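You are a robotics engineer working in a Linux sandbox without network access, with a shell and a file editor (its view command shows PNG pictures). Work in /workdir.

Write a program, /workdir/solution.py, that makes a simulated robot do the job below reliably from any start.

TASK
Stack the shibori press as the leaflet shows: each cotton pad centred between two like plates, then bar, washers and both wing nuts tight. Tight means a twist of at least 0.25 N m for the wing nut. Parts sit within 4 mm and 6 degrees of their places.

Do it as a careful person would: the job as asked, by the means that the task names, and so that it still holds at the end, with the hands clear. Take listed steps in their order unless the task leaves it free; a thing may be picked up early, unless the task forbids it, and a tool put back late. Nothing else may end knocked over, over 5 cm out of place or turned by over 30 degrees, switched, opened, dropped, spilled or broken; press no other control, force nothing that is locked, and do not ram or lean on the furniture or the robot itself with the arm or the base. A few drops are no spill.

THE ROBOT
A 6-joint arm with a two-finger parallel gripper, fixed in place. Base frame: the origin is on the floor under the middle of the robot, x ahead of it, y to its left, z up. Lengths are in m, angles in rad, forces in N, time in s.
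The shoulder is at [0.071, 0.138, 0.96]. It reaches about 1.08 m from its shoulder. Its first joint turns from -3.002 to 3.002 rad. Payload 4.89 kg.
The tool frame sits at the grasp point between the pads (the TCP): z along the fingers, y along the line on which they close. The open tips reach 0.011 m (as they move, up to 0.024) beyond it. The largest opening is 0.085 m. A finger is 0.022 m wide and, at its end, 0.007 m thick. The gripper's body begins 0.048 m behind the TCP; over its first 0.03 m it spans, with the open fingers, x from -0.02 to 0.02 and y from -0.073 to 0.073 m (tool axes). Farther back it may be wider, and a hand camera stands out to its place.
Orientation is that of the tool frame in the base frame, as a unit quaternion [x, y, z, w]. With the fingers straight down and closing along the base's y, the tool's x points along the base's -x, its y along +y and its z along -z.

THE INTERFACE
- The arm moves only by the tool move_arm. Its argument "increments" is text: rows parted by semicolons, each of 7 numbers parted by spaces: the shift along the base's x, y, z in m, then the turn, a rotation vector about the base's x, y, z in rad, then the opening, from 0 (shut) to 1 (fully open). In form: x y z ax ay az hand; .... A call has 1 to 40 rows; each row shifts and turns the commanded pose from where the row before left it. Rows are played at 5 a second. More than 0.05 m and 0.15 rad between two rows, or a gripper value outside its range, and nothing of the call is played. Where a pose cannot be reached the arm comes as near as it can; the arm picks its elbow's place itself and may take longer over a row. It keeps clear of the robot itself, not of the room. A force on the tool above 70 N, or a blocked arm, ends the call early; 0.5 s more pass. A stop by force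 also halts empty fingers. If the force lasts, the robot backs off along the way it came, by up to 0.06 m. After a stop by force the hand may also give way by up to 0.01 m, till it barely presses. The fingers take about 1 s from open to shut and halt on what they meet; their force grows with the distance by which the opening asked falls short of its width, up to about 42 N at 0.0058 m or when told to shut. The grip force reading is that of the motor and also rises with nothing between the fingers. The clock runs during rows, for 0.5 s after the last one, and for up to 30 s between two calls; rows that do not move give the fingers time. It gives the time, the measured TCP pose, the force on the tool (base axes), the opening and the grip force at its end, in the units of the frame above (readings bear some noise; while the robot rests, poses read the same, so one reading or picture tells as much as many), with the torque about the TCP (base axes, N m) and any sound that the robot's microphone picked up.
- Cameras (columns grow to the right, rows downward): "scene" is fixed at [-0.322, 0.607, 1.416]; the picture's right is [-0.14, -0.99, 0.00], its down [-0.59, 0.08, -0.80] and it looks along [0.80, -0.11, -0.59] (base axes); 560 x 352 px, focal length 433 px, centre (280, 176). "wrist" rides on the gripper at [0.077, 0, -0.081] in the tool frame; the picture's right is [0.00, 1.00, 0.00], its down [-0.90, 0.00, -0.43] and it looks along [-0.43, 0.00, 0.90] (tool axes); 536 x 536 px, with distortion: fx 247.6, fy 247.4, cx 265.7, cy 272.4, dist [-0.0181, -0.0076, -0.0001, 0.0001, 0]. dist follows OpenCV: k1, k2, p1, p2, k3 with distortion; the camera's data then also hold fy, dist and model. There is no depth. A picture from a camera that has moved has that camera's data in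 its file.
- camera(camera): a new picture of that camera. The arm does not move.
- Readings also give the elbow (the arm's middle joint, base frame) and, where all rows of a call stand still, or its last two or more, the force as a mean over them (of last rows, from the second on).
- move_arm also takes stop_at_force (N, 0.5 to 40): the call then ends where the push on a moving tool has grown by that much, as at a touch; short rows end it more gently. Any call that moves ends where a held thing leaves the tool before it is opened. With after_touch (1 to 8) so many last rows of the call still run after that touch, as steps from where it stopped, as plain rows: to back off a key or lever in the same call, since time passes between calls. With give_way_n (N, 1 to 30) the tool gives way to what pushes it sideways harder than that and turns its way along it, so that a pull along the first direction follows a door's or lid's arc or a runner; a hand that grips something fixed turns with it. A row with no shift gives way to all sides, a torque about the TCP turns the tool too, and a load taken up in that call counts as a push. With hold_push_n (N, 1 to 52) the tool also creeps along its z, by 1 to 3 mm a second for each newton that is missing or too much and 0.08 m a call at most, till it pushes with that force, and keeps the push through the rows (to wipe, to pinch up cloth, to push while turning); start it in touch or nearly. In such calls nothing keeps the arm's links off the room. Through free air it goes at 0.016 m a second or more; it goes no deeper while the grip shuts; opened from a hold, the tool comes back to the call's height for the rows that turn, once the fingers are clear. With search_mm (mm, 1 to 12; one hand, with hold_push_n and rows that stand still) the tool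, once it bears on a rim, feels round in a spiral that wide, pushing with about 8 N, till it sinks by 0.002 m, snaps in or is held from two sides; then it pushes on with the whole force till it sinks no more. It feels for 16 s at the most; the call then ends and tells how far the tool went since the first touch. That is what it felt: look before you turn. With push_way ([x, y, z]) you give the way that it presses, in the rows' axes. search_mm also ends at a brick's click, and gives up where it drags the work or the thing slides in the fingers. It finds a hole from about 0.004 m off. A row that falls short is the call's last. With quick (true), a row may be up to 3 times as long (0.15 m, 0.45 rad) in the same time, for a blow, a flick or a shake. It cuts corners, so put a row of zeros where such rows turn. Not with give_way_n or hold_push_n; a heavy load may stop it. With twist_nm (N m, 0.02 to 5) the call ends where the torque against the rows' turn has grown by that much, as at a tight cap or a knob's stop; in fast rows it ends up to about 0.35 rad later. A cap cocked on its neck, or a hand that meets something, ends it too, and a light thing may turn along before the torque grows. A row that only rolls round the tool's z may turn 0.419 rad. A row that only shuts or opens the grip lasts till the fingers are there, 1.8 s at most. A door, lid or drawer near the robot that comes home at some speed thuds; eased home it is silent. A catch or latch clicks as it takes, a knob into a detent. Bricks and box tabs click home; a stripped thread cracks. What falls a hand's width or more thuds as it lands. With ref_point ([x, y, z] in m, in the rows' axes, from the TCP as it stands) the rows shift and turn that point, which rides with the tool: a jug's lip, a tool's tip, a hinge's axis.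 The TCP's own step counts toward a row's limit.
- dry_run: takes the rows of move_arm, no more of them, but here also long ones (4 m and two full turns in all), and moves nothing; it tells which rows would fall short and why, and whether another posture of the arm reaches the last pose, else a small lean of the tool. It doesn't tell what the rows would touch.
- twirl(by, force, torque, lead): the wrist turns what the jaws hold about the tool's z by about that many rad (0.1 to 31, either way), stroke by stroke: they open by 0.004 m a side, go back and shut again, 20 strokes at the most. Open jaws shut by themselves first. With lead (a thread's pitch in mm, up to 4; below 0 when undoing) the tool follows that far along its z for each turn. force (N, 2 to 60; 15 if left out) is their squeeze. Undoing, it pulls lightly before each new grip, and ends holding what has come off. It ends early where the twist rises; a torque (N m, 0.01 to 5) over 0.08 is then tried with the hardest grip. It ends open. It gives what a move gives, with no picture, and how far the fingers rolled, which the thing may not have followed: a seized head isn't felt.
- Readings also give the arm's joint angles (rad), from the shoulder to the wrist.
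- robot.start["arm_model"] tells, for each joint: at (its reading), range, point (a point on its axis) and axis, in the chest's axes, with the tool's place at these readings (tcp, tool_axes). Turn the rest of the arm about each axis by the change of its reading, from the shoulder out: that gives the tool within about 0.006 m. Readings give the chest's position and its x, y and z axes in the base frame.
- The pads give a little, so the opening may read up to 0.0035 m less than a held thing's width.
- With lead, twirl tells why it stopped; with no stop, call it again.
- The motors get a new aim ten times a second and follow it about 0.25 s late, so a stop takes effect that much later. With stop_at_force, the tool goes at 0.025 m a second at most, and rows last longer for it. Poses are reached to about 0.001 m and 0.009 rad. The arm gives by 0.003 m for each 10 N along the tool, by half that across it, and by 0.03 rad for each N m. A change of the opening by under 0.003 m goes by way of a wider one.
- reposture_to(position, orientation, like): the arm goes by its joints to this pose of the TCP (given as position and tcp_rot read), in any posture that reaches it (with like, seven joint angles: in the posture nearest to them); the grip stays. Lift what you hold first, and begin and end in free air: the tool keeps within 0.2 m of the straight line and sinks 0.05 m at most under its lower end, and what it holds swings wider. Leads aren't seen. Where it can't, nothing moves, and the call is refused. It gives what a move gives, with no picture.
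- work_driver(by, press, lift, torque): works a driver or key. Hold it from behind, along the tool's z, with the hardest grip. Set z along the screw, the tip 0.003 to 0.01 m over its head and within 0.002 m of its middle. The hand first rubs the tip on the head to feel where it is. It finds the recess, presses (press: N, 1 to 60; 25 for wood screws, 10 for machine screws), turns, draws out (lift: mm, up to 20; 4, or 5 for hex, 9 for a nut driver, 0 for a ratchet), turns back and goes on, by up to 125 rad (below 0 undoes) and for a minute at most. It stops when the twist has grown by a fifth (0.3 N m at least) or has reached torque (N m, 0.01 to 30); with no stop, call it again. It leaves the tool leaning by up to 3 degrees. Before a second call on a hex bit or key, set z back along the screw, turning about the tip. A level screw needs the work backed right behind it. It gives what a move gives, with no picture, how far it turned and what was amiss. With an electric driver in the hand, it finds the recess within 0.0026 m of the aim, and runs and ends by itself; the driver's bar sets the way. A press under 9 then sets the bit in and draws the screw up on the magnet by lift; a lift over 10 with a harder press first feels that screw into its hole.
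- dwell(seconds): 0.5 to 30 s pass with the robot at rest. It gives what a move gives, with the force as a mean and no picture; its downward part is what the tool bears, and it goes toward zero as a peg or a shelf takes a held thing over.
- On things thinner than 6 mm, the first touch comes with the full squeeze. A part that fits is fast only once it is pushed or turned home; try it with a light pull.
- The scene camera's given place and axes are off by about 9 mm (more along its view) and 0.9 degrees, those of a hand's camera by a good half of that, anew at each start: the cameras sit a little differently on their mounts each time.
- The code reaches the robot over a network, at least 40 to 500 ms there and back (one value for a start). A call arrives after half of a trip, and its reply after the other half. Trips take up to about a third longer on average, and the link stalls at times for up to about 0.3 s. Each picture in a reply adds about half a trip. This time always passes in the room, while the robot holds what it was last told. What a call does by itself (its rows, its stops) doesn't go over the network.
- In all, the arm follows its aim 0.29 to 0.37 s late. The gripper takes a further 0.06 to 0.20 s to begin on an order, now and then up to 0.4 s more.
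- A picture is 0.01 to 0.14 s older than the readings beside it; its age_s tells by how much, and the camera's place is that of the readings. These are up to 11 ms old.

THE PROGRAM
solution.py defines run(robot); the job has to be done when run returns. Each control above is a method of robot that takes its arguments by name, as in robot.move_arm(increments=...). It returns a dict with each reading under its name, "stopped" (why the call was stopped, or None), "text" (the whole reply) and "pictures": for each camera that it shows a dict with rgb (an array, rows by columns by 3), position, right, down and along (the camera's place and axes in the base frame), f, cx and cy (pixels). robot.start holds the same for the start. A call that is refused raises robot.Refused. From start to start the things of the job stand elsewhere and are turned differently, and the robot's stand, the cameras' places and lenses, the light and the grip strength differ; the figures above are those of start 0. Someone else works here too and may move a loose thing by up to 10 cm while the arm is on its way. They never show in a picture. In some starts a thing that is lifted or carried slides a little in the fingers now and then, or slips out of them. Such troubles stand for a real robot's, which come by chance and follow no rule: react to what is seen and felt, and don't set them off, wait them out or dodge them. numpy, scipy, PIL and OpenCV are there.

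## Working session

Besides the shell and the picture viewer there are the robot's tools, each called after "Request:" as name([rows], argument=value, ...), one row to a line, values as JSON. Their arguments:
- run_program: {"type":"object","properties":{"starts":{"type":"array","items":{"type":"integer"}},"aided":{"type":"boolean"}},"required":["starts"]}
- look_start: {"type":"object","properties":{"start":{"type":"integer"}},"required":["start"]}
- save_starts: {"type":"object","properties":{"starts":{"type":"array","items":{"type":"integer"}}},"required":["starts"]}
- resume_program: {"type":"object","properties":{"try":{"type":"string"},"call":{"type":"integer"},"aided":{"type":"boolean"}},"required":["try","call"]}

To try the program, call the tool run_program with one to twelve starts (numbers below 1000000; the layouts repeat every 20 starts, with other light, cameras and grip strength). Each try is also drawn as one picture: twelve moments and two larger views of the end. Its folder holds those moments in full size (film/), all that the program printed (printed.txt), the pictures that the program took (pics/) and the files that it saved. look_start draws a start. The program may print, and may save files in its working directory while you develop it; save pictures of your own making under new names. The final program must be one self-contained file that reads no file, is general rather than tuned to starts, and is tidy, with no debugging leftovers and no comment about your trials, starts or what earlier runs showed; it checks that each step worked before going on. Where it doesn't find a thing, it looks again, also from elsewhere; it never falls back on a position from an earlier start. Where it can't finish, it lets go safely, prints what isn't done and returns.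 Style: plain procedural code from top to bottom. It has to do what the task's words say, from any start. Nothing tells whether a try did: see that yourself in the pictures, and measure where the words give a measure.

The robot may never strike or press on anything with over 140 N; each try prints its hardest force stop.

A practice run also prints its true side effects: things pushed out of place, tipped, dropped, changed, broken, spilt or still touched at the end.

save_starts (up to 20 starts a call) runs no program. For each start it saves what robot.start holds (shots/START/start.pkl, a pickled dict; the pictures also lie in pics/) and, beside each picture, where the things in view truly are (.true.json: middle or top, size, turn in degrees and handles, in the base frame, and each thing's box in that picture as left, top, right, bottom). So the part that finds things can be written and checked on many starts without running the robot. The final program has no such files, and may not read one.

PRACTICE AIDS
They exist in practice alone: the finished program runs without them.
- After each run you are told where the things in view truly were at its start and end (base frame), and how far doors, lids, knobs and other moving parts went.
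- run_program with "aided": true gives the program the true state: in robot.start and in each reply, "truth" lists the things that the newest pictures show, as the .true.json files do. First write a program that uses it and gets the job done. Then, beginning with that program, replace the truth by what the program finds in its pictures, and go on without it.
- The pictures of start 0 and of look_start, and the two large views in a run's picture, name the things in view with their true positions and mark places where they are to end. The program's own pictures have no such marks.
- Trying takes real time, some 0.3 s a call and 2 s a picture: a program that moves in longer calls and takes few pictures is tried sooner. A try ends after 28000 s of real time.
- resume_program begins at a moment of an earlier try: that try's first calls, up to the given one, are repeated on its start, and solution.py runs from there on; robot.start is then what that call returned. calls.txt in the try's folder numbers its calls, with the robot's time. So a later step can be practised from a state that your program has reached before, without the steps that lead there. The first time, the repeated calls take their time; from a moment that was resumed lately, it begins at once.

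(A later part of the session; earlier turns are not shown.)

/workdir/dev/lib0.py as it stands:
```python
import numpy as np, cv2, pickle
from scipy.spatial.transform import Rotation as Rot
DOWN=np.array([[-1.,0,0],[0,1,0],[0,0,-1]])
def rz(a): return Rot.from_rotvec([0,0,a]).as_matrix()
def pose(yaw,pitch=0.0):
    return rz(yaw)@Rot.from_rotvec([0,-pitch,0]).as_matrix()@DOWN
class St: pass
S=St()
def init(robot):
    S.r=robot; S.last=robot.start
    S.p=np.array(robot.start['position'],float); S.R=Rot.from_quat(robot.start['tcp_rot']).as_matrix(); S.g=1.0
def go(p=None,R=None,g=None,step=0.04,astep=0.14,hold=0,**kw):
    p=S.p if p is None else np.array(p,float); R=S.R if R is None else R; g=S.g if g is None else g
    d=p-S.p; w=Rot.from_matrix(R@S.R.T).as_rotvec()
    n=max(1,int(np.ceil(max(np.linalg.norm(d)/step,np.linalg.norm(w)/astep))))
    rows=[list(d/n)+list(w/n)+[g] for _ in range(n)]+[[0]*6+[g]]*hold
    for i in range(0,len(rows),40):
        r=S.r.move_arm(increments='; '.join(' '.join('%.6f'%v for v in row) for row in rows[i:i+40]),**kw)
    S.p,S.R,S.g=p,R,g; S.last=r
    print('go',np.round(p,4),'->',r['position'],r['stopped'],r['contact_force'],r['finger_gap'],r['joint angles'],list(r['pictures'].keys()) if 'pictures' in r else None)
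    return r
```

Request:
run_program(starts=[3], aided=true)

```text
start 3: the program ran to its end; ended at 58 s after 34 calls; force stops 0; side effects: none; picture: runs/003_start3/film.png
truly, at the start (base frame, m): press base middle [0.55, 0.571, 0.824], turned -45.0 degrees; red diamond plate middle [0.359, 0.691, 0.762], turned -45.0 degrees; pleated cotton pad middle [0.696, 0.197, 0.756], turned -135.0 degrees; red diamond plate middle [0.596, 0.306, 0.762], turned -45.0 degrees; yellow round plate middle [0.433, 0.765, 0.762], turned -45.0 degrees; pleated cotton pad middle [0.78, 0.28, 0.756], turned -135.0 degrees; yellow round plate middle [0.744, 0.454, 0.762], turned -45.0 degrees; green square plate middle [0.285, 0.617, 0.762], turned -45.0 degrees; pleated cotton pad middle [0.863, 0.364, 0.756], turned -135.0 degrees; green square plate middle [0.67, 0.38, 0.762], turned -45.0 degrees; clamp bar middle [0.447, 0.468, 0.756], turned -45.0 degrees; steel washer middle [0.179, 0.716, 0.759], turned 135.0 degrees; steel washer middle [0.228, 0.765, 0.759], turned 135.0 degrees; wing nut middle [0.301, 0.812, 0.759], turned -42.0 degrees; wing nut middle [0.322, 0.851, 0.759], turned 72.0 degrees
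truly, at the end (base frame, m): press base middle [0.55, 0.571, 0.824], turned -45.0 degrees; red diamond plate middle [0.359, 0.691, 0.762], turned -45.0 degrees; pleated cotton pad middle [0.696, 0.197, 0.756], turned -135.0 degrees; red diamond plate middle [0.596, 0.306, 0.762], turned -45.0 degrees; yellow round plate middle [0.433, 0.765, 0.762], turned -45.0 degrees; pleated cotton pad middle [0.78, 0.28, 0.756], turned -135.0 degrees; yellow round plate middle [0.744, 0.454, 0.762], turned -45.0 degrees; green square plate middle [0.285, 0.617, 0.762], turned -45.0 degrees; pleated cotton pad middle [0.863, 0.364, 0.756], turned -135.0 degrees; green square plate middle [0.67, 0.38, 0.762], turned -45.0 degrees; clamp bar middle [0.447, 0.468, 0.756], turned -45.0 degrees; steel washer middle [0.179, 0.716, 0.759], turned 135.0 degrees; steel washer middle [0.228, 0.765, 0.759], turned 135.0 degrees; wing nut middle [0.301, 0.812, 0.759], turned -42.0 degrees; wing nut middle [0.322, 0.851, 0.759], turned 72.0 degrees; press board middle [0.52, 0.541, 0.751], turned -45.0 degrees
.482, 1.571, 0.34] []
go [0.301 0.812 0.8  ] -> [0.3025, 0.8117, 0.7981] None [0.7, 0.2, -0.6] 0.0853 [1.122, 1.045, 0.0, 0.874, 1.92, 1.571, 0.339] []
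go [0.301 0.812 1.   ] -> [0.3045, 0.8131, 1.0016] None [0.2, 0.0, -0.6] 0.0853 [1.121, 0.956, 0.0, 0.515, 1.477, 1.573, 0.337] []
go [0.359 0.691 1.   ] -> [0.359, 0.6924, 1.001] None [0.4, 0.4, -0.2] 0.0853 [0.984, 0.639, 0.0, 1.08, 1.724, 1.569, 0.201] []
go [0.359 0.691 0.8  ] -> [0.3599, 0.6914, 0.799] None [0.5, -0.2, 0.3] 0.0853 [0.983, 0.817, 0.0, 1.318, 2.136, 1.571, 0.199] []
go [0.359 0.691 1.   ] -> [0.3595, 0.6901, 0.9992] None [-0.7, 0.8, -0.1] 0.0853 [0.983, 0.635, 0.0, 1.093, 1.731, 1.571, 0.199] []
go [0.285 0.617 1.   ] -> [0.2867, 0.6182, 0.9982] None [-0.2, 0.2, -0.6] 0.0853 [1.014, 0.405, 0.0, 1.454, 1.864, 1.573, 0.23] []
go [0.285 0.617 0.8  ] -> [0.2849, 0.6174, 0.801] None [-0.4, 0.3, -0.4] 0.0853 [1.018, 0.63, 0.0, 1.669, 2.3, 1.571, 0.232] []
go [0.285 0.617 1.   ] -> [0.2841, 0.6169, 0.9988] None [0.4, 0.0, 0.5] 0.0853 [1.018, 0.401, 0.0, 1.456, 1.861, 1.571, 0.234] []
go [0.433 0.765 1.   ] -> [0.4334, 0.7665, 1.0021] None [-0.1, 0.2, -0.2] 0.0853 [0.96, 0.977, 0.0, 0.475, 1.454, 1.571, 0.176] []
go [0.433 0.765 0.8  ] -> [0.4317, 0.7671, 0.8007] None [0.0, 0.0, -0.2] 0.0853 [0.962, 1.058, 0.0, 0.841, 1.901, 1.571, 0.178] []
go [0.433 0.765 1.   ] -> [0.4331, 0.7654, 0.9996] None [0.3, 0.0, -0.6] 0.0853 [0.96, 0.969, 0.0, 0.497, 1.47, 1.571, 0.175] []
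go [0.447 0.468 1.   ] -> [0.4469, 0.4668, 1.0] None [-0.3, -0.9, -0.2] 0.0853 [0.654, 0.286, 0.0, 1.613, 1.899, 1.569, -0.131] []
go [0.447 0.468 0.8  ] -> [0.4493, 0.4686, 0.8] None [0.6, -0.7, -0.2] 0.0853 [0.656, 0.548, 0.0, 1.822, 2.367, 1.571, -0.129] []
go [0.447 0.468 1.   ] -> [0.445, 0.469, 0.9998] None [0.0, 0.5, -0.3] 0.0853 [0.661, 0.288, 0.0, 1.609, 1.897, 1.571, -0.124] []
go [0.696 0.197 1.   ] -> [0.6978, 0.1971, 1.0005] None [-0.4, -0.6, -1.2] 0.0853 [0.098, 0.429, 0.0, 1.41, 1.836, 1.571, -0.688] []
go [0.696 0.197 0.8  ] -> [0.697, 0.1973, 0.8001] None [0.4, -0.3, -0.4] 0.0853 [0.099, 0.649, 0.0, 1.634, 2.281, 1.573, -0.686] []
go [0.696 0.197 1.   ] -> [0.6988, 0.1996, 1.0007] None [-0.4, 0.5, -0.3] 0.0853 [0.103, 0.431, 0.0, 1.405, 1.836, 1.573, -0.682] []
go [0.55  0.571 1.   ] -> [0.5503, 0.5735, 1.0018] None [0.0, 0.5, 0.8] 0.0853 [0.686, 0.644, 0.0, 1.07, 1.71, 1.574, -0.099] []
go [0.55  0.571 0.93 ] -> [0.5505, 0.572, 0.93] None [0.6, -0.8, 0.1] 0.0853 [0.684, 0.682, 0.0, 1.192, 1.873, 1.571, -0.101] []
```

```bash
cd /workdir; ls runs/003_start3 runs/003_start3/pics runs/003_start3/film; head -60 runs/003_start3/printed.txt; head -20 runs/003_start3/calls.txt | cut -c1-300
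```

```text
runs/003_start3:
calls.txt
film
film.png
pics
printed.txt
solution.py

runs/003_start3/film:
00_0s.png
01_6s.png
02_11s.png
03_16s.png
04_22s.png
05_27s.png
06_32s.png
07_38s.png
08_44s.png
09_50s.png
10_57s.png
11_58s.png

runs/003_start3/pics:
000_scene.json
000_scene.png
000_wrist.json
000_wrist.png
003_wrist.json
003_wrist.png
007_wrist.json
007_wrist.png
009_wrist.json
009_wrist.png
012_wrist.json
012_wrist.png
go [0.1238 0.5167 1.1   ] -> [0.1224, 0.5154, 1.1003] None [-0.3, 0.2, 0.9] 0.0853 [1.19, 0.028, 0.0, 1.651, 1.681, 1.571, 1.19] []
clock: 1.0
position: [0.1224, 0.5154, 1.1003]
tcp_rot: [0.0, 1.0, 0.001, 0.0]
contact_force: [-0.3, 0.2, 0.9]
moment: [-0.02, -0.03, 0.0]
finger_gap: 0.0853
grip_force: 0.0
joint angles: [1.19, 0.028, 0.0, 1.651, 1.681, 1.571, 1.19]
elbow: [0.06, 0.014, 1.3843]
joints allow a turn about the tool's z of: [1.745, -4.189]
chest position: [0.0001, -0.0, 0.9601]
chest axes: [[1.0, 0.0, 0.0], [0.0, 1.0, 0.0], [0.0, 0.0, 1.0]]
go [0.4793 0.5003 1.08  ] -> [0.4786, 0.4994, 1.0819] None [-0.5, -0.3, -0.8] 0.0853 [0.665, 0.354, 0.0, 1.304, 1.656, 1.569, -0.12] []
taken
go [0.55  0.571 1.02 ] -> [0.55, 0.5716, 1.02] None [0.1, -0.2, 0.1] 0.0853 [0.663, 0.431, 0.0, 1.562, 2.487, 1.513, -0.106] []
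go [0.55   0.7124 1.    ] -> [0.5505, 0.7138, 0.9987] None [0.3, -0.5, 0.5] 0.0853 [0.819, 0.698, 0.0, 1.244, 2.532, 1.59, 0.031] []
go [0.6207 0.6417 1.    ] -> [0.6229, 0.6432, 0.9999] None [0.0, 0.0, 0.3] 0.0853 [0.677, 0.663, 0.0, 1.302, 2.56, 1.508, -0.087] []
go [0.6914 0.571  1.    ] -> [0.6932, 0.5709, 0.9994] None [-0.1, -1.0, 0.2] 0.0853 [0.536, 0.656, 0.0, 1.314, 2.552, 1.428, -0.206] []
go [0.4793 0.5003 1.08  ] -> [0.4785, 0.5015, 1.0803] None [-0.2, 0.7, 0.5] 0.0853 [0.668, 0.354, 0.0, 1.312, 1.672, 1.571, -0.115] []
go [0.179 0.716 1.   ] -> [0.1802, 0.7171, 0.9997] None [0.1, 0.9, 0.1] 0.0853 [1.22, 0.572, 0.0, 1.194, 1.766, 1.574, 0.436] []
go [0.179 0.716 0.8  ] -> [0.1789, 0.7172, 0.8004] None [-0.4, -0.1, -0.8] 0.0853 [1.222, 0.763, 0.0, 1.421, 2.185, 1.573, 0.438] []
go [0.179 0.716 1.   ] -> [0.1788, 0.7176, 1.0013] None [0.4, -0.3, -0.5] 0.0853 [1.222, 0.571, 0.0, 1.192, 1.766, 1.573, 0.438] []
go [0.301 0.812 1.   ] -> [0.3006, 0.8131, 0.9993] None [0.5, -0.3, -0.2] 0.0853 [1.124, 0.955, 0.0, 0.527, 1.482, 1.571, 0.34] []
go [0.301 0.812 0.8  ] -> [0.3025, 0.8117, 0.7981] None [0.7, 0.2, -0.6] 0.0853 [1.122, 1.045, 0.0, 0.874, 1.92, 1.571, 0.339] []
go [0.301 0.812 1.   ] -> [0.3045, 0.8131, 1.0016] None [0.2, 0.0, -0.6] 0.0853 [1.121, 0.956, 0.0, 0.515, 1.477, 1.573, 0.337] []
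go [0.359 0.691 1.   ] -> [0.359, 0.6924, 1.001] None [0.4, 0.4, -0.2] 0.0853 [0.984, 0.639, 0.0, 1.08, 1.724, 1.569, 0.201] []
go [0.359 0.691 0.8  ] -> [0.3599, 0.6914, 0.799] None [0.5, -0.2, 0.3] 0.0853 [0.983, 0.817, 0.0, 1.318, 2.136, 1.571, 0.199] []
go [0.359 0.691 1.   ] -> [0.3595, 0.6901, 0.9992] None [-0.7, 0.8, -0.1] 0.0853 [0.983, 0.635, 0.0, 1.093, 1.731, 1.571, 0.199] []
go [0.285 0.617 1.   ] -> [0.2867, 0.6182, 0.9982] None [-0.2, 0.2, -0.6] 0.0853 [1.014, 0.405, 0.0, 1.454, 1.864, 1.573, 0.23] []
go [0.285 0.617 0.8  ] -> [0.2849, 0.6174, 0.801] None [-0.4, 0.3, -0.4] 0.0853 [1.018, 0.63, 0.0, 1.669, 2.3, 1.571, 0.232] []
go [0.285 0.617 1.   ] -> [0.2841, 0.6169, 0.9988] None [0.4, 0.0, 0.5] 0.0853 [1.018, 0.401, 0.0, 1.456, 1.861, 1.571, 0.234] []
go [0.433 0.765 1.   ] -> [0.4334, 0.7665, 1.0021] None [-0.1, 0.2, -0.2] 0.0853 [0.96, 0.977, 0.0, 0.475, 1.454, 1.571, 0.176] []
go [0.433 0.765 0.8  ] -> [0.4317, 0.7671, 0.8007] None [0.0, 0.0, -0.2] 0.0853 [0.962, 1.058, 0.0, 0.841, 1.901, 1.571, 0.178] []
go [0.433 0.765 1.   ] -> [0.4331, 0.7654, 0.9996] None [0.3, 0.0, -0.6] 0.0853 [0.96, 0.969, 0.0, 0.497, 1.47, 1.571, 0.175] []
go [0.447 0.468 1.   ] -> [0.4469, 0.4668, 1.0] None [-0.3, -0.9, -0.2] 0.0853 [0.654, 0.286, 0.0, 1.613, 1.899, 1.569, -0.131] []
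go [0.447 0.468 0.8  ] -> [0.4493, 0.4686, 0.8] None [0.6, -0.7, -0.2] 0.0853 [0.656, 0.548, 0.0, 1.822, 2.367, 1.571, -0.129] []
go [0.447 0.468 1.   ] -> [0.445, 0.469, 0.9998] None [0.0, 0.5, -0.3] 0.0853 [0.661, 0.288, 0.0, 1.609, 1.897, 1.571, -0.124] []
go [0.696 0.197 1.   ] -> [0.6978, 0.1971, 1.0005] None [-0.4, -0.6, -1.2] 0.0853 [0.098, 0.429, 0.0, 1.41, 1.836, 1.571, -0.688] []
go [0.696 0.197 0.8  ] -> [0.697, 0.1973, 0.8001] None [0.4, -0.3, -0.4] 0.0853 [0.099, 0.649, 0.0, 1.634, 2.281, 1.573, -0.686] []
go [0.696 0.197 1.   ] -> [0.6988, 0.1996, 1.0007] None [-0.4, 0.5, -0.3] 0.0853 [0.103, 0.431, 0.0, 1.405, 1.836, 1.573, -0.682] []
go [0.55  0.571 1.   ] -> [0.5503, 0.5735, 1.0018] None [0.0, 0.5, 0.8] 0.0853 [0.686, 0.644, 0.0, 1.07, 1.71, 1.574, -0.099] []
go [0.55  0.571 0.93 ] -> [0.5505, 0.572, 0.93] None [0.6, -0.8, 0.1] 0.0853 [0.684, 0.682, 0.0, 1.192, 1.873, 1.571, -0.101] []
1 1.0 s move_arm
2 3.6 s move_arm
3 3.9 s camera
4 5.7 s move_arm
5 7.3 s move_arm
6 7.5 s camera
7 9.3 s move_arm
8 9.6 s camera
9 11.1 s move_arm
10 11.4 s camera
11 13.5 s move_arm
12 16.3 s move_arm
13 18.1 s move_arm
14 19.9 s move_arm
15 21.5 s move_arm
16 23.4 s move_arm
17 25.2 s move_arm
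18 26.8 s move_arm
19 28.7 s move_arm
20 30.5 s move_arm
```

View /workdir/runs/003_start3/film.png

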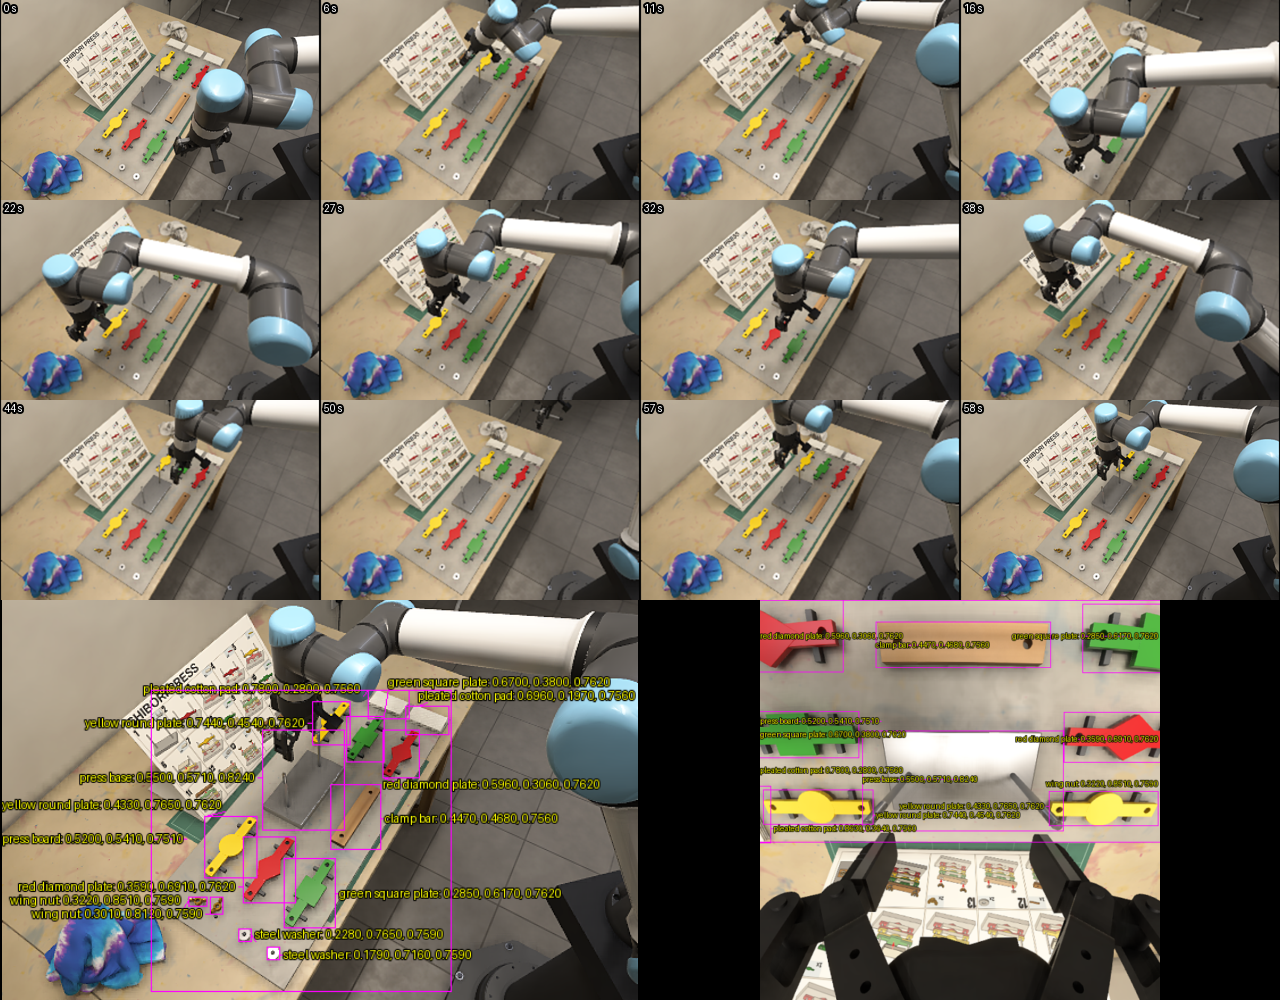

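```bash
cd /workdir; python3 -c "
import cv2,numpy as np
ims=[cv2.imread(f'runs/003_start3/pics/{n}_wrist.png') for n in ['003','007','009','012']]
ims=[cv2.resize(i[::-1,::-1],None,fx=1.7,fy=1.7,interpolation=cv2.INTER_CUBIC) for i in ims]
cv2.imwrite('dev/a.png',np.vstack([np.hstack(ims[:2]),np.hstack(ims[2:])]))"
```

```text
(no output)
```

View /workdir/dev/a.png

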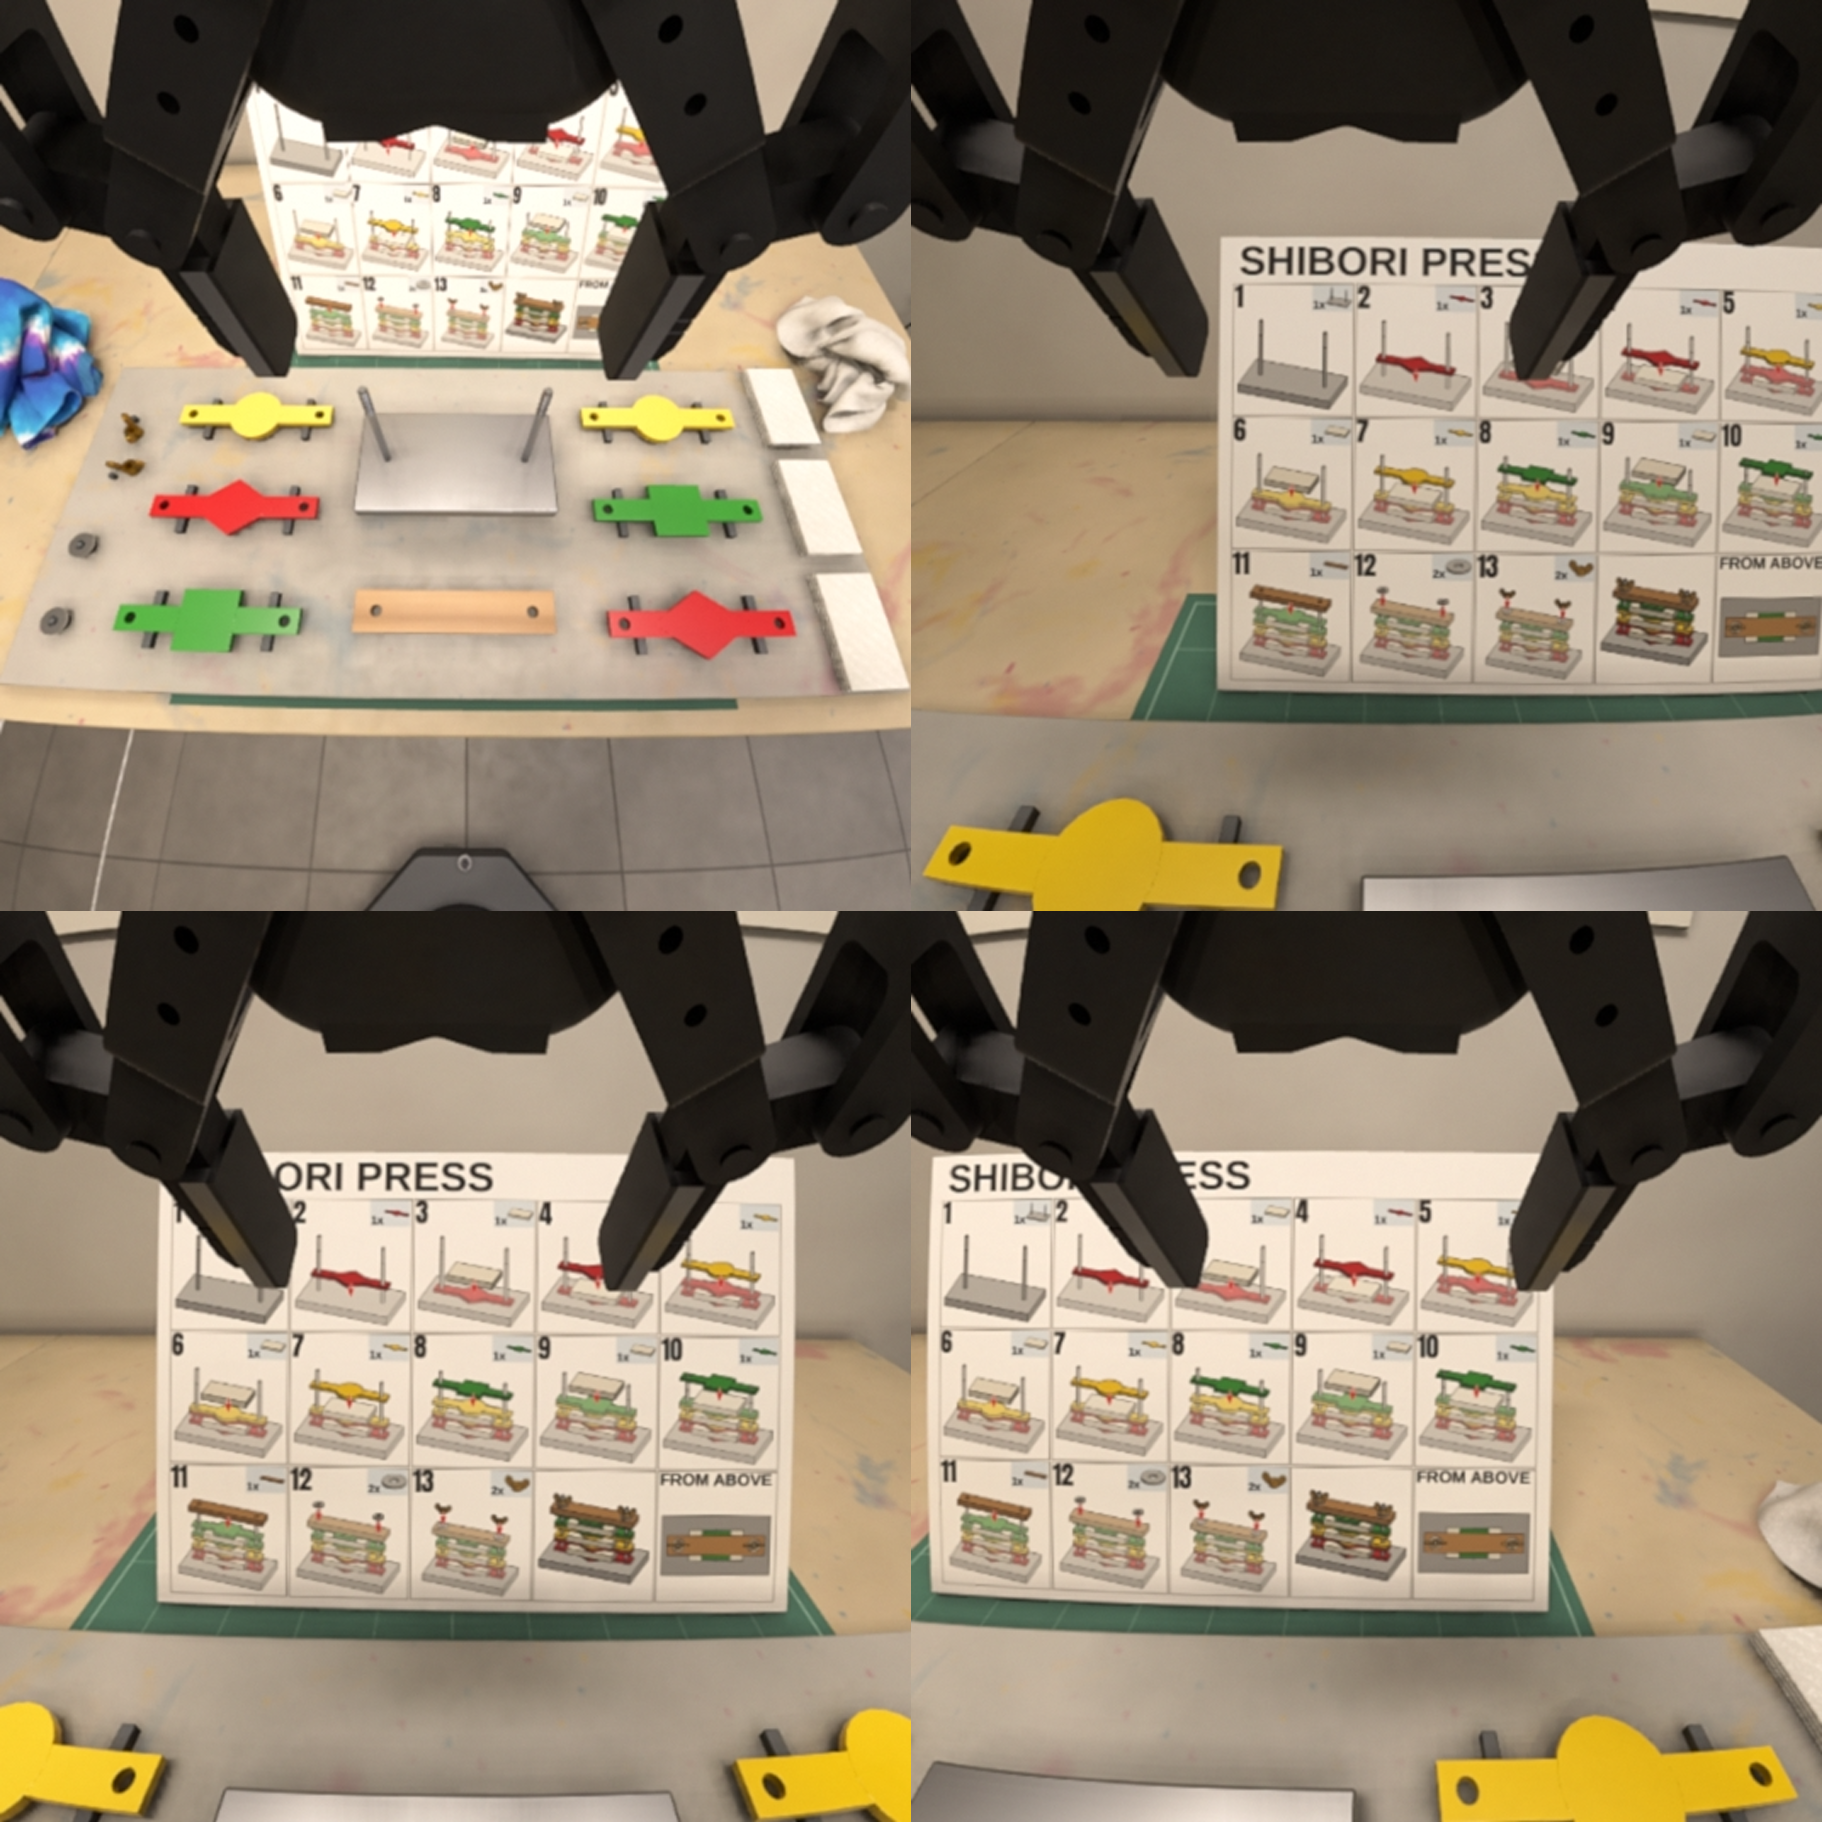

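```bash
cd /workdir; cat dev/lib0.py > solution.py; cat >> solution.py <<'E'
def run(robot):
    init(robot)
    T={}
    for t in robot.start['truth']: T.setdefault(t['name'],[]).append(t)
    b=np.array(T['press base'][0]['centre'])
    u=np.array([1,1,0])/2**.5; v=np.array([1,-1,0])/2**.5
    y=np.pi/4
    out=[]
    def snap(tag):
        robot.dwell(seconds=0.5)
        r=robot.camera(camera='wrist'); out.append((tag,r['pictures']['wrist'],S.last['position'],S.last['tcp_rot'],r.get('truth')))
    r=go([S.p[0],S.p[1],1.1])
    go(b*[1,1,0]+[0,0,1.08]-0.1*u,pose(y))
    for n,k in [('steel washer',0),('wing nut',0),('wing nut',1),('red diamond plate',0),('green square plate',0),('yellow round plate',0),('clamp bar',0),('pleated cotton pad',0)]:
        c=np.array(T[n][k]['centre'])
        go([c[0],c[1],0.95],pose(y))
        go(np.array([c[0],c[1],0.785])+0.06*u,pose(y)); snap(n)
        go([c[0],c[1],0.785],pose(y)); snap(n)
        if n in('wing nut','steel washer'):
            go(np.array([c[0],c[1],0.785])-0.03*u,pose(y,0.5)); snap(n)
        go([c[0],c[1],0.95],pose(y))
    go([b[0],b[1],1.0],pose(y))
    go(np.array([b[0],b[1],0.93])+0.07*u,pose(y)); snap('base')
    go(np.array([b[0],b[1],0.92])+0.07*v,pose(y)); snap('base')
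    go(np.array([b[0],b[1],0.93])+0.07*v-0.03*u,pose(y,0.7)); snap('base')
    go(np.array([b[0],b[1],0.88])+0.07*v-0.03*u,pose(y,0.9)); snap('base')
    go(np.array([b[0],b[1],0.88])-0.03*u,pose(y,0.9)); snap('base')
    go(np.array([b[0],b[1],1.0])-0.03*u,pose(y,0.0))
    pickle.dump(out,open('closeups.pkl','wb'))
E
```

```text
(no output)
```

Request:
run_program(starts=[3], aided=true)

```text
start 3: the program ran to its end; ended at 115 s after 92 calls; force stops 0; side effects: none; picture: runs/004_start3/film.png
truly, at the start (base frame, m): press base middle [0.55, 0.571, 0.824], turned -45.0 degrees; red diamond plate middle [0.359, 0.691, 0.762], turned -45.0 degrees; pleated cotton pad middle [0.696, 0.197, 0.756], turned -135.0 degrees; red diamond plate middle [0.596, 0.306, 0.762], turned -45.0 degrees; yellow round plate middle [0.433, 0.765, 0.762], turned -45.0 degrees; pleated cotton pad middle [0.78, 0.28, 0.756], turned -135.0 degrees; yellow round plate middle [0.744, 0.454, 0.762], turned -45.0 degrees; green square plate middle [0.285, 0.617, 0.762], turned -45.0 degrees; pleated cotton pad middle [0.863, 0.364, 0.756], turned -135.0 degrees; green square plate middle [0.67, 0.38, 0.762], turned -45.0 degrees; clamp bar middle [0.447, 0.468, 0.756], turned -45.0 degrees; steel washer middle [0.179, 0.716, 0.759], turned 135.0 degrees; steel washer middle [0.228, 0.765, 0.759], turned 135.0 degrees; wing nut middle [0.301, 0.812, 0.759], turned -42.0 degrees; wing nut middle [0.322, 0.851, 0.759], turned 72.0 degrees
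truly, at the end (base frame, m): press base middle [0.55, 0.571, 0.824], turned -45.0 degrees; red diamond plate middle [0.359, 0.691, 0.762], turned -45.0 degrees; pleated cotton pad middle [0.696, 0.197, 0.756], turned -135.0 degrees; red diamond plate middle [0.596, 0.306, 0.762], turned -45.0 degrees; yellow round plate middle [0.433, 0.765, 0.762], turned -45.0 degrees; pleated cotton pad middle [0.78, 0.28, 0.756], turned -135.0 degrees; yellow round plate middle [0.744, 0.454, 0.762], turned -45.0 degrees; green square plate middle [0.285, 0.617, 0.762], turned -45.0 degrees; pleated cotton pad middle [0.863, 0.364, 0.756], turned -135.0 degrees; green square plate middle [0.67, 0.38, 0.762], turned -45.0 degrees; clamp bar middle [0.447, 0.468, 0.756], turned -45.0 degrees; steel washer middle [0.179, 0.716, 0.759], turned 135.0 degrees; steel washer middle [0.228, 0.765, 0.759], turned 135.0 degrees; wing nut middle [0.301, 0.812, 0.759], turned -42.0 degrees; wing nut middle [0.322, 0.851, 0.759], turned 72.0 degrees; press board middle [0.52, 0.541, 0.751], turned -45.0 degrees
5 0.95 ] -> [0.4098, 0.7424, 1.0385] None [-2.1, -0.6, 1.3] 0.0853 [0.965, 0.846, 0.0, 0.625, 1.477, 1.567, 0.182] []
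go [0.4754 0.8074 0.785 ] -> [0.4526, 0.7829, 0.8725] None [0.2, 0.2, 0.6] 0.0853 [0.951, 1.079, 0.0, 0.613, 1.696, 1.567, 0.169] []
go [0.433 0.765 0.785] -> [0.4089, 0.7409, 0.8718] None [-0.1, 0.0, 0.0] 0.0853 [0.965, 0.89, 0.0, 0.977, 1.876, 1.567, 0.183] []
go [0.433 0.765 0.95 ] -> [0.4108, 0.7389, 1.038] None [-0.1, 0.3, -0.2] 0.0853 [0.962, 0.833, 0.0, 0.654, 1.494, 1.567, 0.18] []
go [0.447 0.468 0.95 ] -> [0.4248, 0.443, 1.0375] None [0.5, -0.3, 0.3] 0.0853 [0.642, 0.182, 0.0, 1.646, 1.836, 1.562, -0.14] []
go [0.4894 0.5104 0.785 ] -> [0.4652, 0.4869, 0.8713] None [-0.2, -0.2, 0.7] 0.0853 [0.661, 0.48, 0.0, 1.7, 2.183, 1.566, -0.12] []
go [0.447 0.468 0.785] -> [0.4234, 0.4439, 0.8712] None [0.3, -0.1, -0.1] 0.0853 [0.646, 0.36, 0.0, 1.887, 2.257, 1.564, -0.136] []
go [0.447 0.468 0.95 ] -> [0.4235, 0.4433, 1.0355] None [0.0, 0.3, -0.1] 0.0853 [0.646, 0.182, 0.0, 1.649, 1.838, 1.566, -0.138] []
go [0.696 0.197 0.95 ] -> [0.6739, 0.1729, 1.0385] None [0.3, -1.1, -0.1] 0.0853 [0.059, 0.335, 0.0, 1.443, 1.778, 1.56, -0.724] []
go [0.7384 0.2394 0.785 ] -> [0.7168, 0.2151, 0.8713] None [0.2, 0.4, 0.6] 0.0853 [0.119, 0.599, 0.0, 1.503, 2.1, 1.564, -0.663] []
go [0.696 0.197 0.785] -> [0.6725, 0.1728, 0.8718] None [-0.2, -1.5, 0.3] 0.0853 [0.059, 0.485, 0.0, 1.689, 2.178, 1.56, -0.724] []
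go [0.696 0.197 0.95 ] -> [0.673, 0.1742, 1.0372] None [0.0, -0.2, 0.2] 0.0853 [0.061, 0.333, 0.0, 1.45, 1.785, 1.562, -0.721] []
go [0.55  0.571 1.   ] -> [0.527, 0.5469, 1.0864] None [-0.2, 0.3, -0.9] 0.0853 [0.675, 0.525, 0.0, 1.044, 1.574, 1.567, -0.106] []
go [0.5995 0.6205 0.93  ] -> [0.5774, 0.5964, 1.0161] None [-0.1, 0.9, 0.0] 0.0853 [0.684, 0.735, 0.0, 0.88, 1.62, 1.566, -0.099] []
go [0.5995 0.5215 0.92  ] -> [0.5765, 0.4967, 1.0068] None [-0.7, 0.3, 0.2] 0.0853 [0.574, 0.538, 0.0, 1.23, 1.775, 1.562, -0.208] []
go [0.5783 0.5003 0.93  ] -> [0.5553, 0.4764, 1.0174] None [-0.5, 0.1, 0.2] 0.0853 [0.506, 0.283, 0.0, 1.915, 2.88, 1.393, -0.215] []
go [0.5783 0.5003 0.88  ] -> [0.5553, 0.4769, 0.9672] None [0.4, 0.8, 0.6] 0.0853 [0.487, 0.419, 0.0, 2.054, 3.355, 1.339, -0.185] []
go [0.5288 0.5498 0.88  ] -> [0.5062, 0.5245, 0.967] None [0.5, -1.0, -0.7] 0.0853 [0.625, 0.428, 0.0, 2.046, 3.37, 1.445, -0.096] []
go [0.5288 0.5498 1.    ] -> [0.506, 0.5263, 1.0885] None [-0.1, -0.1, -0.2] 0.0853 [0.672, 0.447, 0.0, 1.155, 1.607, 1.569, -0.112] []
```

```bash
cd /workdir; head -32 runs/004_start3/printed.txt; cat runs/004_start3/calls.txt | head -50 | tr '\n' ';'
```

```text
go [0.1238 0.5167 1.1   ] -> [0.1224, 0.5154, 1.1003] None [-0.3, 0.2, 0.9] 0.0853 [1.19, 0.028, 0.0, 1.651, 1.681, 1.571, 1.19] []
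go [0.4793 0.5003 1.08  ] -> [0.4786, 0.4994, 1.0819] None [-0.5, -0.3, -0.8] 0.0853 [0.665, 0.354, 0.0, 1.304, 1.656, 1.569, -0.12] []
go [0.179 0.716 0.95 ] -> [0.1771, 0.7154, 0.9502] None [1.1, 1.0, 0.4] 0.0853 [1.223, 0.597, 0.0, 1.281, 1.878, 1.573, 0.44] []
go [0.2214 0.7584 0.785 ] -> [0.2232, 0.7606, 0.7858] None [0.1, -0.1, 1.2] 0.0853 [1.187, 0.888, 0.0, 1.218, 2.105, 1.571, 0.401] []
go [0.179 0.716 0.785] -> [0.1804, 0.7166, 0.7843] None [0.4, 0.7, -0.2] 0.0853 [1.22, 0.784, 0.0, 1.431, 2.217, 1.573, 0.435] []
go [0.1578 0.6948 0.785 ] -> [0.1591, 0.6954, 0.7848] None [0.8, 0.5, -0.2] 0.0853 [1.323, 0.731, 0.0, 1.801, 2.972, 1.817, 0.482] []
go [0.179 0.716 0.95 ] -> [0.1795, 0.7155, 0.9491] None [0.0, -0.2, -0.5] 0.0853 [1.222, 0.6, 0.0, 1.281, 1.881, 1.574, 0.436] []
go [0.301 0.812 0.95 ] -> [0.3014, 0.812, 0.9496] None [-0.1, -0.4, -0.3] 0.0853 [1.124, 0.948, 0.0, 0.663, 1.611, 1.574, 0.339] []
go [0.3434 0.8544 0.785 ] -> [0.3433, 0.8559, 0.7858] None [-0.4, -1.4, 1.1] 0.0853 [1.103, 1.26, 0.0, 0.468, 1.73, 1.574, 0.319] []
go [0.301 0.812 0.785] -> [0.3011, 0.8143, 0.7854] None [-0.7, -0.6, -0.9] 0.0853 [1.126, 1.065, 0.0, 0.869, 1.936, 1.574, 0.34] []
go [0.2798 0.7908 0.785 ] -> [0.2798, 0.7918, 0.7858] None [-0.2, 1.0, 0.4] 0.0853 [1.192, 0.908, 0.0, 1.417, 2.791, 1.761, 0.361] []
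go [0.301 0.812 0.95 ] -> [0.3019, 0.811, 0.9484] None [-0.8, 0.2, -0.1] 0.0853 [1.122, 0.942, 0.0, 0.681, 1.623, 1.573, 0.339] []
go [0.322 0.851 0.95 ] -> [0.3228, 0.851, 0.9506] None [0.0, 0.1, 0.0] 0.0853 [1.121, 1.194, 0.0, 0.183, 1.381, 1.573, 0.337] []
go [0.3644 0.8934 0.785 ] -> [0.3409, 0.8693, 0.8718] None [0.4, 1.1, 0.4] 0.0853 [1.112, 1.372, 0.0, 0.019, 1.398, 1.571, 0.326] []
go [0.322 0.851 0.785] -> [0.2986, 0.8281, 0.8723] None [-0.3, -0.1, 0.5] 0.0853 [1.134, 1.026, 0.0, 0.714, 1.747, 1.573, 0.351] []
go [0.3008 0.8298 0.785 ] -> [0.2775, 0.8062, 0.8724] None [-0.3, -0.3, 0.8] 0.0853 [1.201, 0.805, 0.0, 1.351, 2.628, 1.763, 0.37] []
go [0.322 0.851 0.95 ] -> [0.2999, 0.8269, 1.0357] None [-1.1, 0.1, -0.6] 0.0853 [1.133, 1.068, 0.0, 0.213, 1.29, 1.569, 0.349] []
go [0.359 0.691 0.95 ] -> [0.3344, 0.6662, 1.0374] None [0.3, 0.7, 1.1] 0.0853 [0.991, 0.534, 0.0, 1.157, 1.7, 1.564, 0.208] []
go [0.4014 0.7334 0.785 ] -> [0.3773, 0.7087, 0.8713] None [-0.1, 0.3, 0.7] 0.0853 [0.976, 0.785, 0.0, 1.173, 1.963, 1.567, 0.192] []
go [0.359 0.691 0.785] -> [0.3364, 0.6663, 0.873] None [-0.7, 0.3, -0.2] 0.0853 [0.99, 0.656, 0.0, 1.398, 2.065, 1.567, 0.206] []
go [0.359 0.691 0.95 ] -> [0.3338, 0.6668, 1.0373] None [0.8, 0.8, -0.2] 0.0853 [0.993, 0.538, 0.0, 1.154, 1.696, 1.567, 0.211] []
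go [0.285 0.617 0.95 ] -> [0.2597, 0.5932, 1.0374] None [0.1, -0.6, 0.2] 0.0853 [1.028, 0.302, 0.0, 1.494, 1.806, 1.567, 0.246] []
go [0.3274 0.6594 0.785 ] -> [0.3053, 0.6355, 0.872] None [-0.5, 0.3, 0.2] 0.0853 [1.004, 0.574, 0.0, 1.541, 2.121, 1.567, 0.22] []
go [0.285 0.617 0.785] -> [0.2629, 0.591, 0.8716] None [-0.1, -0.5, -0.1] 0.0853 [1.023, 0.461, 0.0, 1.73, 2.201, 1.567, 0.241] []
go [0.285 0.617 0.95 ] -> [0.2594, 0.5914, 1.0369] None [-0.8, 0.3, 0.7] 0.0853 [1.028, 0.3, 0.0, 1.497, 1.806, 1.567, 0.246] []
go [0.433 0.765 0.95 ] -> [0.4098, 0.7424, 1.0385] None [-2.1, -0.6, 1.3] 0.0853 [0.965, 0.846, 0.0, 0.625, 1.477, 1.567, 0.182] []
go [0.4754 0.8074 0.785 ] -> [0.4526, 0.7829, 0.8725] None [0.2, 0.2, 0.6] 0.0853 [0.951, 1.079, 0.0, 0.613, 1.696, 1.567, 0.169] []
go [0.433 0.765 0.785] -> [0.4089, 0.7409, 0.8718] None [-0.1, 0.0, 0.0] 0.0853 [0.965, 0.89, 0.0, 0.977, 1.876, 1.567, 0.183] []
go [0.433 0.765 0.95 ] -> [0.4108, 0.7389, 1.038] None [-0.1, 0.3, -0.2] 0.0853 [0.962, 0.833, 0.0, 0.654, 1.494, 1.567, 0.18] []
go [0.447 0.468 0.95 ] -> [0.4248, 0.443, 1.0375] None [0.5, -0.3, 0.3] 0.0853 [0.642, 0.182, 0.0, 1.646, 1.836, 1.562, -0.14] []
go [0.4894 0.5104 0.785 ] -> [0.4652, 0.4869, 0.8713] None [-0.2, -0.2, 0.7] 0.0853 [0.661, 0.48, 0.0, 1.7, 2.183, 1.566, -0.12] []
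go [0.447 0.468 0.785] -> [0.4234, 0.4439, 0.8712] None [0.3, -0.1, -0.1] 0.0853 [0.646, 0.36, 0.0, 1.887, 2.257, 1.564, -0.136] []
1 1.0 s move_arm;2 3.6 s move_arm;3 6.6 s move_arm;4 8.4 s move_arm;5 9.6 s dwell;6 9.9 s camera;7 11.3 s move_arm;8 12.5 s dwell;9 12.8 s camera;10 14.5 s move_arm;11 15.7 s dwell;12 15.9 s camera;13 17.9 s move_arm;14 19.5 s move_arm;15 21.3 s move_arm;16 22.6 s dwell;17 22.8 s camera;18 24.2 s move_arm;19 25.4 s dwell;20 25.6 s camera;21 27.5 s move_arm;22 28.7 s dwell;23 29.0 s camera;24 30.9 s move_arm;25 32.1 s move_arm;26 33.5 s move_arm;27 34.8 s dwell;28 35.0 s camera;29 36.4 s move_arm;30 37.6 s dwell;31 37.8 s camera;32 39.5 s move_arm;33 40.8 s dwell;34 41.1 s camera;35 43.2 s move_arm;36 45.0 s move_arm;37 46.8 s move_arm;38 48.1 s dwell;39 48.4 s camera;40 49.7 s move_arm;41 50.9 s dwell;42 51.1 s camera;43 53.0 s move_arm;44 54.5 s move_arm;45 56.3 s move_arm;46 57.6 s dwell;47 57.8 s camera;48 59.3 s move_arm;49 60.6 s dwell;50 60.9 s camera;
```

```bash
cd /workdir; python3 -c "
import cv2,numpy as np,pickle
o=pickle.load(open('runs/004_start3/closeups.pkl','rb'))
ims=[x[1]['rgb'][::-1,::-1,::-1] for x in o[:6]]
ims=[cv2.resize(i[170:470,118:418],None,fx=2,fy=2,interpolation=cv2.INTER_CUBIC) for i in ims]
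cv2.imwrite('dev/a.png',np.vstack([np.hstack(ims[:3]),np.hstack(ims[3:])]))
print(o[0][4])
"
```

```text
[{'name': 'press base', 'centre': [0.55, 0.571, 0.824], 'size': [0.2, 0.11, 0.15], 'yaw': -45.0, 'tilt': 0, 'foot_top_z': [0.749, 0.899]}, {'name': 'red diamond plate', 'centre': [0.359, 0.691, 0.762], 'size': [0.166, 0.058, 0.008], 'yaw': -45.0, 'tilt': 0, 'foot_top_z': [0.758, 0.766]}, {'name': 'pleated cotton pad', 'centre': [0.696, 0.197, 0.756], 'size': [0.1, 0.056, 0.014], 'yaw': -135.0, 'tilt': 0, 'foot_top_z': [0.749, 0.763]}, {'name': 'red diamond plate', 'centre': [0.596, 0.306, 0.762], 'size': [0.166, 0.058, 0.008], 'yaw': -45.0, 'tilt': 0, 'foot_top_z': [0.758, 0.766]}, {'name': 'yellow round plate', 'centre': [0.433, 0.765, 0.762], 'size': [0.166, 0.056, 0.008], 'yaw': -45.0, 'tilt': 0, 'foot_top_z': [0.758, 0.766]}, {'name': 'pleated cotton pad', 'centre': [0.78, 0.28, 0.756], 'size': [0.1, 0.056, 0.014], 'yaw': -135.0, 'tilt': 0, 'foot_top_z': [0.749, 0.763]}, {'name': 'yellow round plate', 'centre': [0.744, 0.454, 0.762], 'size': [0.166, 0.056, 0.008], 'yaw': -45.0, 'tilt': 0, 'foot_top_z': [0.758, 0.766]}, {'name': 'green square plate', 'centre': [0.285, 0.617, 0.762], 'size': [0.166, 0.052, 0.008], 'yaw': -45.0, 'tilt': 0, 'foot_top_z': [0.758, 0.766]}, {'name': 'pleated cotton pad', 'centre': [0.863, 0.364, 0.756], 'size': [0.1, 0.056, 0.014], 'yaw': -135.0, 'tilt': 0, 'foot_top_z': [0.749, 0.763]}, {'name': 'green square plate', 'centre': [0.67, 0.38, 0.762], 'size': [0.166, 0.052, 0.008], 'yaw': -45.0, 'tilt': 0, 'foot_top_z': [0.758, 0.766]}, {'name': 'clamp bar', 'centre': [0.447, 0.468, 0.756], 'size': [0.18, 0.036, 0.014], 'yaw': -45.0, 'tilt': 0, 'foot_top_z': [0.749, 0.763]}, {'name': 'steel washer', 'centre': [0.179, 0.716, 0.759], 'size':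 [0.024, 0.024, 0.003], 'yaw': 135.0, 'tilt': 0, 'foot_top_z': [0.758, 0.761]}, {'name': 'steel washer', 'centre': [0.228, 0.765, 0.759], 'size': [0.024, 0.024, 0.003], 'yaw': 135.0, 'tilt': 0, 'foot_top_z': [0.758, 0.761]}, {'name': 'wing nut', 'centre': [0.301, 0.812, 0.759], 'size': [0.039, 0.016, 0.02], 'yaw': -42.0, 'tilt': 0, 'foot_top_z': [0.749, 0.769]}, {'name': 'wing nut', 'centre': [0.322, 0.851, 0.759], 'size': [0.039, 0.016, 0.02], 'yaw': 72.0, 'tilt': 1, 'foot_top_z': [0.749, 0.77]}, {'name': 'tie-dyed t-shirt', 'centre': [0.269, 1.042, 0.772], 'corners': [[0.219, 0.926, 0.748], [0.307, 0.941, 0.742], [0.289, 1.163, 0.743], [0.233, 1.15, 0.744]], 'top_z': 0.851, 'own_corners': [[0.21, 1.095, 0.741], [0.267, 1.05, 0.741], [0.234, 0.938, 0.741], [0.285, 1.136, 0.741]], 'lies_open': 0.21, 'neck': [0.312, 0.967, 0.745]}]
```

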